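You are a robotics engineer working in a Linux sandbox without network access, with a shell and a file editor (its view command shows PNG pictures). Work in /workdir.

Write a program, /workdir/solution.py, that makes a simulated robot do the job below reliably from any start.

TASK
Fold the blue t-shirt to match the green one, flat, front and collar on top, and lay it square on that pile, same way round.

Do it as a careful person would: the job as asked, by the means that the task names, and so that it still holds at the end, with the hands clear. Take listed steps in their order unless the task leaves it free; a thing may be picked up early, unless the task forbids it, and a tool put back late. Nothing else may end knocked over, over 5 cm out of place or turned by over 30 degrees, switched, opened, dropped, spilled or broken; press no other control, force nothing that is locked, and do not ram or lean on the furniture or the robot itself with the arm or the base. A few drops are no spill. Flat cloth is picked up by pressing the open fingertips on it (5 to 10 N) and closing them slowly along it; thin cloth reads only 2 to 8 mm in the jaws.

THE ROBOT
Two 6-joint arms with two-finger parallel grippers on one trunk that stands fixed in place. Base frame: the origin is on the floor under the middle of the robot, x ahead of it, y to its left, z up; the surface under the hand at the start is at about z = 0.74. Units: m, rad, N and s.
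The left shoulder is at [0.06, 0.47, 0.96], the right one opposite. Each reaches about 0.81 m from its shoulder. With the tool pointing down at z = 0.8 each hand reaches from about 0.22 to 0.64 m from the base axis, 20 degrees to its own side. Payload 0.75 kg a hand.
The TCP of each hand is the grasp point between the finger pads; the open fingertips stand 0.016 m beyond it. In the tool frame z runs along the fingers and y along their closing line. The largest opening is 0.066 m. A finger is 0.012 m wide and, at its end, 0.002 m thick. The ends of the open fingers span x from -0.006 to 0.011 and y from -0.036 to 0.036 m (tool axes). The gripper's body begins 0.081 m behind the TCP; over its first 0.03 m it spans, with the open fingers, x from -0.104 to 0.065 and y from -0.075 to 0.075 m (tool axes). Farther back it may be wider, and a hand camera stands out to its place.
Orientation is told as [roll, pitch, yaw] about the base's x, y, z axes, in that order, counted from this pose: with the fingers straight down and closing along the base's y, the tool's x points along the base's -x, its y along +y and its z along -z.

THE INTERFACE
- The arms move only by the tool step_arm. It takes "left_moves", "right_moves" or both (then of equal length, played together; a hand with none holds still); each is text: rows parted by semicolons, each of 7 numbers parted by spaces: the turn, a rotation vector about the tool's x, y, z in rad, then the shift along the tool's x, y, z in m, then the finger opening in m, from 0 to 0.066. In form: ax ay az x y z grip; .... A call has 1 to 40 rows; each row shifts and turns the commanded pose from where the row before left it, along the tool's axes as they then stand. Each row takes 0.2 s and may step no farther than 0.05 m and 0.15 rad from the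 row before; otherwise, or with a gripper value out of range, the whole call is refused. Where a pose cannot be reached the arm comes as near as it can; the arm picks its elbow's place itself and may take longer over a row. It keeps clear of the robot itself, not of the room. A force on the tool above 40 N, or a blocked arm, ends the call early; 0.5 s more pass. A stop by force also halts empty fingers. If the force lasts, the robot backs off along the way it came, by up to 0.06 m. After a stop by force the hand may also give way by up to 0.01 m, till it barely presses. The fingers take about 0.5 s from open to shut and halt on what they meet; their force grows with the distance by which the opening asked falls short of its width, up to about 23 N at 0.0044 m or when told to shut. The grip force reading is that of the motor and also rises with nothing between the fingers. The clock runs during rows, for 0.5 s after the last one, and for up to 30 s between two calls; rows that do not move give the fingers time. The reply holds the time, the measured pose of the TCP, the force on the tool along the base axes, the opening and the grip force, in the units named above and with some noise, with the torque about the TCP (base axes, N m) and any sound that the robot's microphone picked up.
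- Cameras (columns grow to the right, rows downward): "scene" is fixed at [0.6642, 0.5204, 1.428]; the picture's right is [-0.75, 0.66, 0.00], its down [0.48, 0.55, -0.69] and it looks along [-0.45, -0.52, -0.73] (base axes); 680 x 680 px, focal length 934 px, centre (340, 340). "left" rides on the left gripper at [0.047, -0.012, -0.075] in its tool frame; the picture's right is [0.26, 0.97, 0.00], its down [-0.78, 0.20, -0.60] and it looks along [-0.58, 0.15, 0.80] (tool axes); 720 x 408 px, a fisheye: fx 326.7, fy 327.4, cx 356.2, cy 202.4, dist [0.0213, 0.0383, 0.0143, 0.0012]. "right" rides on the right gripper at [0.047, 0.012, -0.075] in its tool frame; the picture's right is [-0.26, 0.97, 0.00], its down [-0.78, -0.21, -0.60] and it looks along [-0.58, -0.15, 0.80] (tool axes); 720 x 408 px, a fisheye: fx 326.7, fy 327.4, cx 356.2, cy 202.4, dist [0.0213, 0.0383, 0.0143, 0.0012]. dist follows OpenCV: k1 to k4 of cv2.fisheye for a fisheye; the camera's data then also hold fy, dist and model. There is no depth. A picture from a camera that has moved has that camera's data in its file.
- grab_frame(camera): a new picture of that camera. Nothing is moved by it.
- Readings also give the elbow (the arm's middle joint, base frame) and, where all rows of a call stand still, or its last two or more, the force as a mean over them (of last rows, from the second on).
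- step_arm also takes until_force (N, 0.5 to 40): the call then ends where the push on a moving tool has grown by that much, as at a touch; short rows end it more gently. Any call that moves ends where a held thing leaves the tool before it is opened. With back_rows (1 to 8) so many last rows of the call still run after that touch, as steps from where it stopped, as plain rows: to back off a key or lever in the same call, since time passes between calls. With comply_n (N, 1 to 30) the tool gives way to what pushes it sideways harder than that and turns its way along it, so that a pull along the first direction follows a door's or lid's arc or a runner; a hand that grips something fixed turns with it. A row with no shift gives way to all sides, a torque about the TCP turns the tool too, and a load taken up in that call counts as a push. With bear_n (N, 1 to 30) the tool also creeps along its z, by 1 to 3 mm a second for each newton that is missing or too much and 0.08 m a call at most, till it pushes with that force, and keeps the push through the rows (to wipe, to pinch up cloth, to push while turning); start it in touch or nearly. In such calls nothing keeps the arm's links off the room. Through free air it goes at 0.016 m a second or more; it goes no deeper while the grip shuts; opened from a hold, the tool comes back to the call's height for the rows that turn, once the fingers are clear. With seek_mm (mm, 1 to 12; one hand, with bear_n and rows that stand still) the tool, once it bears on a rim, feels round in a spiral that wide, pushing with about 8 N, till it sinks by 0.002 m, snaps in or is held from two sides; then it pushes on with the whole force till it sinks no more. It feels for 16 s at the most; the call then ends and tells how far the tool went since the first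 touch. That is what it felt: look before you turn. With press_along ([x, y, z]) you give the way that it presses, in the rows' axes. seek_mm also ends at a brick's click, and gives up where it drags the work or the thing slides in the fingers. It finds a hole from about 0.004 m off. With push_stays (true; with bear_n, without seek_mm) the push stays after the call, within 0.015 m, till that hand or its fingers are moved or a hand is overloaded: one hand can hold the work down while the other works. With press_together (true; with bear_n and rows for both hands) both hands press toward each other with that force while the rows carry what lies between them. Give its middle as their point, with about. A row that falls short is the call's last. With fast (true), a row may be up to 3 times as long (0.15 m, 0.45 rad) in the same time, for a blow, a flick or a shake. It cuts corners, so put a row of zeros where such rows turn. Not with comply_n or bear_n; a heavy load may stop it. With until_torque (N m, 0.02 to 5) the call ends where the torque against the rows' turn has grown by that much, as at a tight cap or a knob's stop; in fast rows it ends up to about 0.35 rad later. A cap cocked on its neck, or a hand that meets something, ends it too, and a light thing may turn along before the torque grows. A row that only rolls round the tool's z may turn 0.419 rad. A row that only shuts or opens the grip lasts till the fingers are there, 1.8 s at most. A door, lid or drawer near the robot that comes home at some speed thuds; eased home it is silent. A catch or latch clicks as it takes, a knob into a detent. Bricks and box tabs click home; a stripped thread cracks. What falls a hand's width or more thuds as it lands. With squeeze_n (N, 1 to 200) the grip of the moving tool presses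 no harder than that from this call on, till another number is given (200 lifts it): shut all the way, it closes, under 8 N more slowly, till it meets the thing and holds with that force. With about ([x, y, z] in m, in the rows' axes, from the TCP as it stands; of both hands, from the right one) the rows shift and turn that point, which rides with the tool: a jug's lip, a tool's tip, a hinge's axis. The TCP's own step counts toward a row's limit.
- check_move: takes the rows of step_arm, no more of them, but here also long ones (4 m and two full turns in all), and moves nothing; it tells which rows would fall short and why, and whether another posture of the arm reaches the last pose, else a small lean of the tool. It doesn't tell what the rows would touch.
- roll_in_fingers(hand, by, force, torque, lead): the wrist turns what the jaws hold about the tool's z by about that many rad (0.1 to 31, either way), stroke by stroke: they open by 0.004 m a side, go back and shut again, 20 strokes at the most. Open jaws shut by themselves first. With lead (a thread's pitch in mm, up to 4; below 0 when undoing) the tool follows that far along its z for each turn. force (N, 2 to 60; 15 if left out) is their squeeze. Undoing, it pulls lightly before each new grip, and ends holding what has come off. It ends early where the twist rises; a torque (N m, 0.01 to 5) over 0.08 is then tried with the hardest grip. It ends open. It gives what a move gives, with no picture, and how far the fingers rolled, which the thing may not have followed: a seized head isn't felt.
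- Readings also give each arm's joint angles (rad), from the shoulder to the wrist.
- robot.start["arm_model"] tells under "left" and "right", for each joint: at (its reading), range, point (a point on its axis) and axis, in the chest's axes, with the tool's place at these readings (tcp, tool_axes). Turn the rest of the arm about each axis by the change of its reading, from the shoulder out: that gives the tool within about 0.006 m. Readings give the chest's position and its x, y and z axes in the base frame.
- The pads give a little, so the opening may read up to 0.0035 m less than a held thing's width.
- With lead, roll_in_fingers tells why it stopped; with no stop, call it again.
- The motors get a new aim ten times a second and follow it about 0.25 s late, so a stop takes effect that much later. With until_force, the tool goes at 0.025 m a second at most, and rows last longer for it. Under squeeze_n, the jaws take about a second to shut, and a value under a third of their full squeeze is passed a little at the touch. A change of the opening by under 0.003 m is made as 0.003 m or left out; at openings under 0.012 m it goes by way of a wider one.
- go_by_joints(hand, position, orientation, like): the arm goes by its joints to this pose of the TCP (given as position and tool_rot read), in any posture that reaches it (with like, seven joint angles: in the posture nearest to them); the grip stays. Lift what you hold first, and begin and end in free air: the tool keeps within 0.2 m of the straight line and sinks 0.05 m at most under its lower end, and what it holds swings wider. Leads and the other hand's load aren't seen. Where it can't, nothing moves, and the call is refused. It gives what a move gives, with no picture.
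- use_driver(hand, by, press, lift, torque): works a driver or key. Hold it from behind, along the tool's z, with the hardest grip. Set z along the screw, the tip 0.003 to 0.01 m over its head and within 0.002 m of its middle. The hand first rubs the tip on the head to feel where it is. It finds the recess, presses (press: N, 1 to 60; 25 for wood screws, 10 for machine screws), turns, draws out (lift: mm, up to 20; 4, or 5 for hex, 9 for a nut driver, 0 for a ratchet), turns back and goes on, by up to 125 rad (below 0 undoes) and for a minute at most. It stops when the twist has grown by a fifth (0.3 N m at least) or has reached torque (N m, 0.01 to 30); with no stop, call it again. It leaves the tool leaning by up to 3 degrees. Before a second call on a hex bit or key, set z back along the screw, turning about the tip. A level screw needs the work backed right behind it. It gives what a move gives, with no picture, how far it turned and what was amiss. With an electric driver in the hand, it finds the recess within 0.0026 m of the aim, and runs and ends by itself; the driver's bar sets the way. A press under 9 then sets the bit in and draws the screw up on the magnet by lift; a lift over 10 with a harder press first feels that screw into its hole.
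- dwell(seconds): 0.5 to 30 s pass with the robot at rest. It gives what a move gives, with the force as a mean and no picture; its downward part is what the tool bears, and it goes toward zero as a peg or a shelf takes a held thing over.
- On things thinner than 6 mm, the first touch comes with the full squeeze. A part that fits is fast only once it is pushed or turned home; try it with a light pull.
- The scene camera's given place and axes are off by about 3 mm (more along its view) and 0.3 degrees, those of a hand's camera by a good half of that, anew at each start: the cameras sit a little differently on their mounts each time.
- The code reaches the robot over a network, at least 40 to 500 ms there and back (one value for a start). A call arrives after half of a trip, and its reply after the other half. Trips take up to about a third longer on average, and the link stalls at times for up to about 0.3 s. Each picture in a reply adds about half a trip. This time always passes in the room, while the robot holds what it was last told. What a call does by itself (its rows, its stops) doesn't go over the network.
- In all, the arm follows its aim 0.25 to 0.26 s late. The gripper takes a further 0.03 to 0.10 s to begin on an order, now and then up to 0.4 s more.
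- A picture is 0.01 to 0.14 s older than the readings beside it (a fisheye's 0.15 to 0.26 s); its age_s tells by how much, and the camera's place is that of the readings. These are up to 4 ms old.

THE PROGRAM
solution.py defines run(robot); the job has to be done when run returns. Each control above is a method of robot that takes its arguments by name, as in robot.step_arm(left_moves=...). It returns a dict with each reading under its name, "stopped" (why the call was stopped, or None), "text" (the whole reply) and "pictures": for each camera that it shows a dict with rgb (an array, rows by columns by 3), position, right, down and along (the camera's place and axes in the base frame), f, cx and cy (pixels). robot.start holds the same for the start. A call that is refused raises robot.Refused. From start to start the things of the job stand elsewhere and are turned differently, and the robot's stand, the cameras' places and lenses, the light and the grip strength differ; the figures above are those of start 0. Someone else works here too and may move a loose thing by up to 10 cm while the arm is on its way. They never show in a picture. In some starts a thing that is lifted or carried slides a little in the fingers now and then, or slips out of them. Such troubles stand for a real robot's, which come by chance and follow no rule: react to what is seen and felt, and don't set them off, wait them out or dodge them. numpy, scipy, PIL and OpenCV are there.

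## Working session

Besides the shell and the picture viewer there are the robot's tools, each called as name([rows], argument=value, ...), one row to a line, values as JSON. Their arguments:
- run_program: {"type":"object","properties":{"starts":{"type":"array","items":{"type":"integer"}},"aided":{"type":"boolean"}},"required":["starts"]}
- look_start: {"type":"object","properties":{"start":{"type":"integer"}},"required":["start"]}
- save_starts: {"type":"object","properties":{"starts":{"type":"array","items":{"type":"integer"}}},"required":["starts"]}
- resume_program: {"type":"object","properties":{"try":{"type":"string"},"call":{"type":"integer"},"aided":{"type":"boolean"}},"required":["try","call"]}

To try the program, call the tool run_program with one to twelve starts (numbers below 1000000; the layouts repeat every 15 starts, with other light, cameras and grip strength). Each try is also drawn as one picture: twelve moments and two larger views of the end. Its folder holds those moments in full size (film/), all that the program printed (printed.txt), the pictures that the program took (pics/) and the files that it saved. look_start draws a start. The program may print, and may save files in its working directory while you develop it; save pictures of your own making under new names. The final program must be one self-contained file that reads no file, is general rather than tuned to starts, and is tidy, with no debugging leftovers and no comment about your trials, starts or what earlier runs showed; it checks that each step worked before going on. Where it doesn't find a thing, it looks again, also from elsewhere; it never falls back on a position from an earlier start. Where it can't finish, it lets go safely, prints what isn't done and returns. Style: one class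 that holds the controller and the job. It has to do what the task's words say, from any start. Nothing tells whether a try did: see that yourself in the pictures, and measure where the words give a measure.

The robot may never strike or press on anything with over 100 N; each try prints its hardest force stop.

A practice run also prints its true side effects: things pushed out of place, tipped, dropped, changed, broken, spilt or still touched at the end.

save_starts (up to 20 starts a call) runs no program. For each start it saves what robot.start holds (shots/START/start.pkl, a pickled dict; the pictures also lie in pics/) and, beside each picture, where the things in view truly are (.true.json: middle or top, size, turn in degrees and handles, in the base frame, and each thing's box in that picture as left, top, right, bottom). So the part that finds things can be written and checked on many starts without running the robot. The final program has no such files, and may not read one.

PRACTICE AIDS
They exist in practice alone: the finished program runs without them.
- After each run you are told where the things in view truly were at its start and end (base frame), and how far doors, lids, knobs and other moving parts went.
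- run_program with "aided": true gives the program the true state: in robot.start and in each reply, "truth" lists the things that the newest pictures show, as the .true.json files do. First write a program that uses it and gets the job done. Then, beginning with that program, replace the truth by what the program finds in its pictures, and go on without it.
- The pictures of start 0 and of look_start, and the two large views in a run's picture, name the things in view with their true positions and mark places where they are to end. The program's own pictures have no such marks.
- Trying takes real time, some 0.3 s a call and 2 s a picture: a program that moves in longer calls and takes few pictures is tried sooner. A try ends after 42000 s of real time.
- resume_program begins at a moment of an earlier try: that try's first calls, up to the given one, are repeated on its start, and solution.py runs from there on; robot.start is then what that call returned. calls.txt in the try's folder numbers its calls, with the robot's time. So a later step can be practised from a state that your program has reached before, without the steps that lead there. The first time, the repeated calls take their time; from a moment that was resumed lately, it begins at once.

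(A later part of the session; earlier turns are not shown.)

```bash
cd /workdir/runs; sed -n 80,92p 015_start1/calls.txt | cut -c1-420; grep -n "H" 015_start1/log.txt | cut -c1-200 | sed -n 1,30p; grep -rh "out of reach" */log.txt | cut -c1-260 | sed 's/[0-9]\+/N/g' | sort | uniq -c | sort -rn | head; grep -rh "stopped" */log.txt | cut -c1-300 | sed 's/[0-9]\+/N/g' | sort | uniq -c | sort -rn | head
```

```text
80 94.4 s step_arm
81 96.1 s step_arm
82 96.3 s grab_frame
83 96.6 s grab_frame
84 98.4 s step_arm
85 98.6 s grab_frame
86 98.9 s grab_frame
87 100.1 s step_arm
88 100.3 s grab_frame
89 100.6 s grab_frame
90 101.6 s step_arm
91 103.0 s step_arm
92 103.2 s grab_frame
51:  shift H left [ -4. -13.]
52:  shift H right [2. 0.]
53:SHORT H 84 ["left hand out of reach, approached as far as the arm can: row 4 (row 4: the arm would meet the robot's body; short by 0.004 m and 0.035 rad)"]
54:  Hpress     c=84 t=98.4 w=1328 l tip=[0.279, 0.051, 0.786] rot=[-85, 9, -42] err=[0, 0, 0] F=[-0.4, -0.6, 1.6] o=0.046
55:  Hpress     c=84 t=98.4 w=1328 r tip=[0.289, -0.051, 0.783] rot=[95, -1, 37] err=[0, 0, 0] F=[1.0, 1.2, 3.0] o=0.0457
56:  truth H [[0.299, 0.004, 0.763], [0.3, 0.038, 0.766], [0.613, -0.025, 0.769], [0.595, 0.087, 0.751]] neck [0.694, 0.043, 0.742] top 0.775 c [[0.697, -0.039, 0.744], [0.686, 0.121, 0.751], [0.263, 
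57:  Hshut      c=87 t=100.1 w=1334 l tip=[0.279, 0.051, 0.785] rot=[-85, 9, -42] err=[0, 1, -1] F=[0.1, -0.2, 1.2] o=0.0
58:  Hshut      c=87 t=100.1 w=1334 r tip=[0.288, -0.052, 0.782] rot=[95, -1, 37] err=[-1, -1, -1] F=[0.6, 0.1, 2.2] o=0.0
59:  truth H [[0.299, 0.004, 0.763], [0.3, 0.038, 0.766], [0.613, -0.025, 0.769], [0.595, 0.087, 0.751]] neck [0.694, 0.043, 0.742] top 0.775 c [[0.697, -0.039, 0.744], [0.686, 0.121, 0.751], [0.263, 
60:SHORT H 91 ["left hand out of reach, approached as far as the arm can: row 1 (row 1: the arm would meet the robot's body; short by 0.008 m and 0.0 rad)"]
61:  shift H left None
62:  Hdown      c=92 t=103.0 w=1346 l tip=[0.28, 0.052, 0.786] rot=[-85, 10, -43] err=[0, 0, 0] F=[-0.8, -1.1, 2.0] o=0.066
63:  Hdown      c=92 t=103.0 w=1346 r tip=[0.284, -0.055, 0.779] rot=[95, -2, 36] err=[0, 0, 0] F=[2.4, 4.0, -1.6] o=0.0658
64:  truth H [[0.299, 0.004, 0.763], [0.3, 0.038, 0.766], [0.613, -0.025, 0.769], [0.595, 0.087, 0.751]] neck [0.694, 0.043, 0.742] top 0.775 c [[0.697, -0.039, 0.744], [0.686, 0.121, 0.751], [0.263, 
65:FIT H blue 2 fr=[0.251, 0.007] 4.8 cuts=[12.0, 69.0, 83.0, 20.0, 83.0, 88.0] box=[0.484, 0.022] 5.4 [0.434, 0.162] t=109.8 w=1368 c=100
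66:  truth H [[0.299, 0.004, 0.763], [0.3, 0.038, 0.766], [0.613, -0.025, 0.769], [0.595, 0.087, 0.751]] neck [0.694, 0.043, 0.742] top 0.775 c [[0.697, -0.039, 0.744], [0.686, 0.121, 0.751], [0.263, 
67:  shift H left [-1. -9.]
68:  shift H right [-0. -0.]
69:SHORT H 105 ["left hand out of reach, approached as far as the arm can: row 3 (row 3: the arm would meet the robot's body; short by 0.005 m and 0.0 rad)"]
70:  Hpress     c=105 t=116.7 w=1384 l tip=[0.27, 0.051, 0.787] rot=[-84, 6, -40] err=[0, 0, 0] F=[0.3, -0.2, 1.8] o=0.0512
71:  Hpress     c=105 t=116.7 w=1384 r tip=[0.29, -0.053, 0.791] rot=[96, -2, 37] err=[0, 0, 0] F=[2.3, 1.9, 1.4] o=0.0505
72:  truth H [[0.299, 0.004, 0.763], [0.3, 0.038, 0.766], [0.613, -0.025, 0.769], [0.595, 0.087, 0.751]] neck [0.694, 0.043, 0.742] top 0.775 c [[0.697, -0.039, 0.744], [0.686, 0.121, 0.751], [0.263, 
73:  Hshut      c=108 t=118.6 w=1392 l tip=[0.269, 0.053, 0.785] rot=[-84, 6, -40] err=[-1, 2, -2] F=[-0.1, 0.7, 1.3] o=0.0
74:  Hshut      c=108 t=118.6 w=1392 r tip=[0.29, -0.054, 0.789] rot=[96, -2, 37] err=[0, -1, -2] F=[-0.3, -0.1, 1.7] o=0.0
75:  truth H [[0.299, 0.004, 0.763], [0.3, 0.038, 0.766], [0.613, -0.025, 0.769], [0.595, 0.087, 0.751]] neck [0.694, 0.043, 0.742] top 0.775 c [[0.697, -0.039, 0.744], [0.686, 0.121, 0.751], [0.263, 
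76:SHORT H 111 ["left hand out of reach, approached as far as the arm can: row 1 (row 1: the arm would meet the robot's body; short by 0.003 m and 0.07 rad)"]
77:SHORT H 112 ["left hand out of reach, approached as far as the arm can: row 1 (row 1: the arm would meet the robot's body; short by 0.004 m and 0.07 rad)"]
78:  shift H left None
79:  Hdown      c=113 t=121.6 w=1403 l tip=[0.271, 0.052, 0.785] rot=[-84, 6, -40] err=[0, 0, 0] F=[0.5, 0.1, 1.3] o=0.0655
80:  Hdown      c=113 t=121.6 w=1403 r tip=[0.287, -0.055, 0.786] rot=[96, -2, 36] err=[0, 0, 0] F=[-1.4, -1.3, 1.8] o=0.066
     55     ['right hand out of reach, approached as far as the arm can: row N (row N: joint N at its end (N is at the shoulder); short by N.N m and N.N rad)']
     22     ["left hand out of reach, approached as far as the arm can: row N (row N: the arm would meet the robot's body; short by N.N m and N.N rad)"]
     13     ['left hand out of reach, approached as far as the arm can: row N (row N: joint N at its end (N is at the shoulder); short by N.N m and N.N rad)']
     11 SHORT H N ["left hand out of reach, approached as far as the arm can: row N (row N: the arm would meet the robot's body; short by N.N m and N.N rad)"]
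     10     ["right hand out of reach, approached as far as the arm can: row N (row N: the arm can't take that pose from this posture; short by N.N m and N.N rad)"]
      7     ['left hand out of reach, approached as far as the arm can: row N (row N: the arm would meet the other arm; short by N.N m and N.N rad)', 'right hand out of reach, approached as far as the arm can: row N (row N: the arm would meet the other arm; short by
      7     ['left hand out of reach, approached as far as the arm can: row N (row N: the arm would meet the other arm; short by N.N m and N.N rad)', 'right hand out of reach, approached as far as the arm can: row N (row N: the arm would meet the other arm; short b
      7     ['left hand out of reach, approached as far as the arm can: row N (row N: the arm is stretched; short by N.N m and N.N rad)']
      7     ["right hand out of reach, approached as far as the arm can: row N (row N: the arm would meet the robot's body; short by N.N m and N.N rad)"]
      7     ["left hand out of reach, approached as far as the arm can: row N (row N: the arm can't take that pose from this posture; short by N.N m and N.N rad)"]
     13     ['stops so far: N, the hardest at N N', 'stopped in row N (right hand): the force on the tool passed its limit at N N (the readings are from after the stop); the commanded pose is now the measured one']
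      6     ['stops so far: N, the hardest at N N', 'stopped in row N (left hand): the force on the tool passed its limit at N N (the readings are from after the stop); the commanded pose is now the measured one']
      5     ['left hand out of reach, approached as far as the arm can: row N (row N: the arm would meet the other arm; short by N.N m and N.N rad)', 'right hand out of reach, approached as far as the arm can: row N (row N: the arm would meet the other arm; short by N.N m and N.N rad)', 'stops so far:
      3     ['stops so far: N', 'stopped in row N (right hand): the arm was blocked (hand on the other arm); the commanded pose is now the measured one']
      3     ['stopped in row N (left hand): the held thing left the tool; the commanded pose is now the measured one']
      3     ['left hand out of reach, approached as far as the arm can: row N (row N: the arm would meet the other arm; short by N.N m and N.N rad)', 'right hand out of reach, approached as far as the arm can: row N (row N: the arm would meet the other arm; short by N.N m and N.N rad)', 'stops so far: 
      2 SHORT    t=N.N w=N r tip=[N.N, -N.N, N.N] err=[N, N, N] rerr=[N.N, -N.N, N.N] F=[-N.N, -N.N, N.N] o=N.N g=N.N stopped in row N (right hand): the force on the tool passed its limit at N N (the readings are from after the stop); the commanded pose is now the measured one
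      2 Hshut    t=N.N w=N r tip=[N.N, -N.N, N.N] err=[N, N, N] rerr=[N.N, N.N, N.N] F=[-N.N, -N.N, N.N] o=N.N g=N.N stopped in row N (right hand): the force on the tool passed its limit at N N (the readings are from after the stop); the commanded pose is now the measured one
      2 Hshut    t=N.N w=N l tip=[N.N, N.N, N.N] err=[N, N, N] rerr=[N.N, N.N, N.N] F=[-N.N, N.N, N.N] o=N.N g=N.N stopped in row N (right hand): the force on the tool passed its limit at N N (the readings are from after the stop); the commanded pose is now the measured one
      2 Hpress   t=N.N w=N l tip=[N.N, N.N, N.N] err=[N, N, N] rerr=[N.N, N.N, N.N] F=[-N.N, N.N, N.N] o=N.N g=N.N stopped in row N (left hand): the force on the tool passed its limit at N N (the readings are from after the stop); the commanded pose is now the measured one
```

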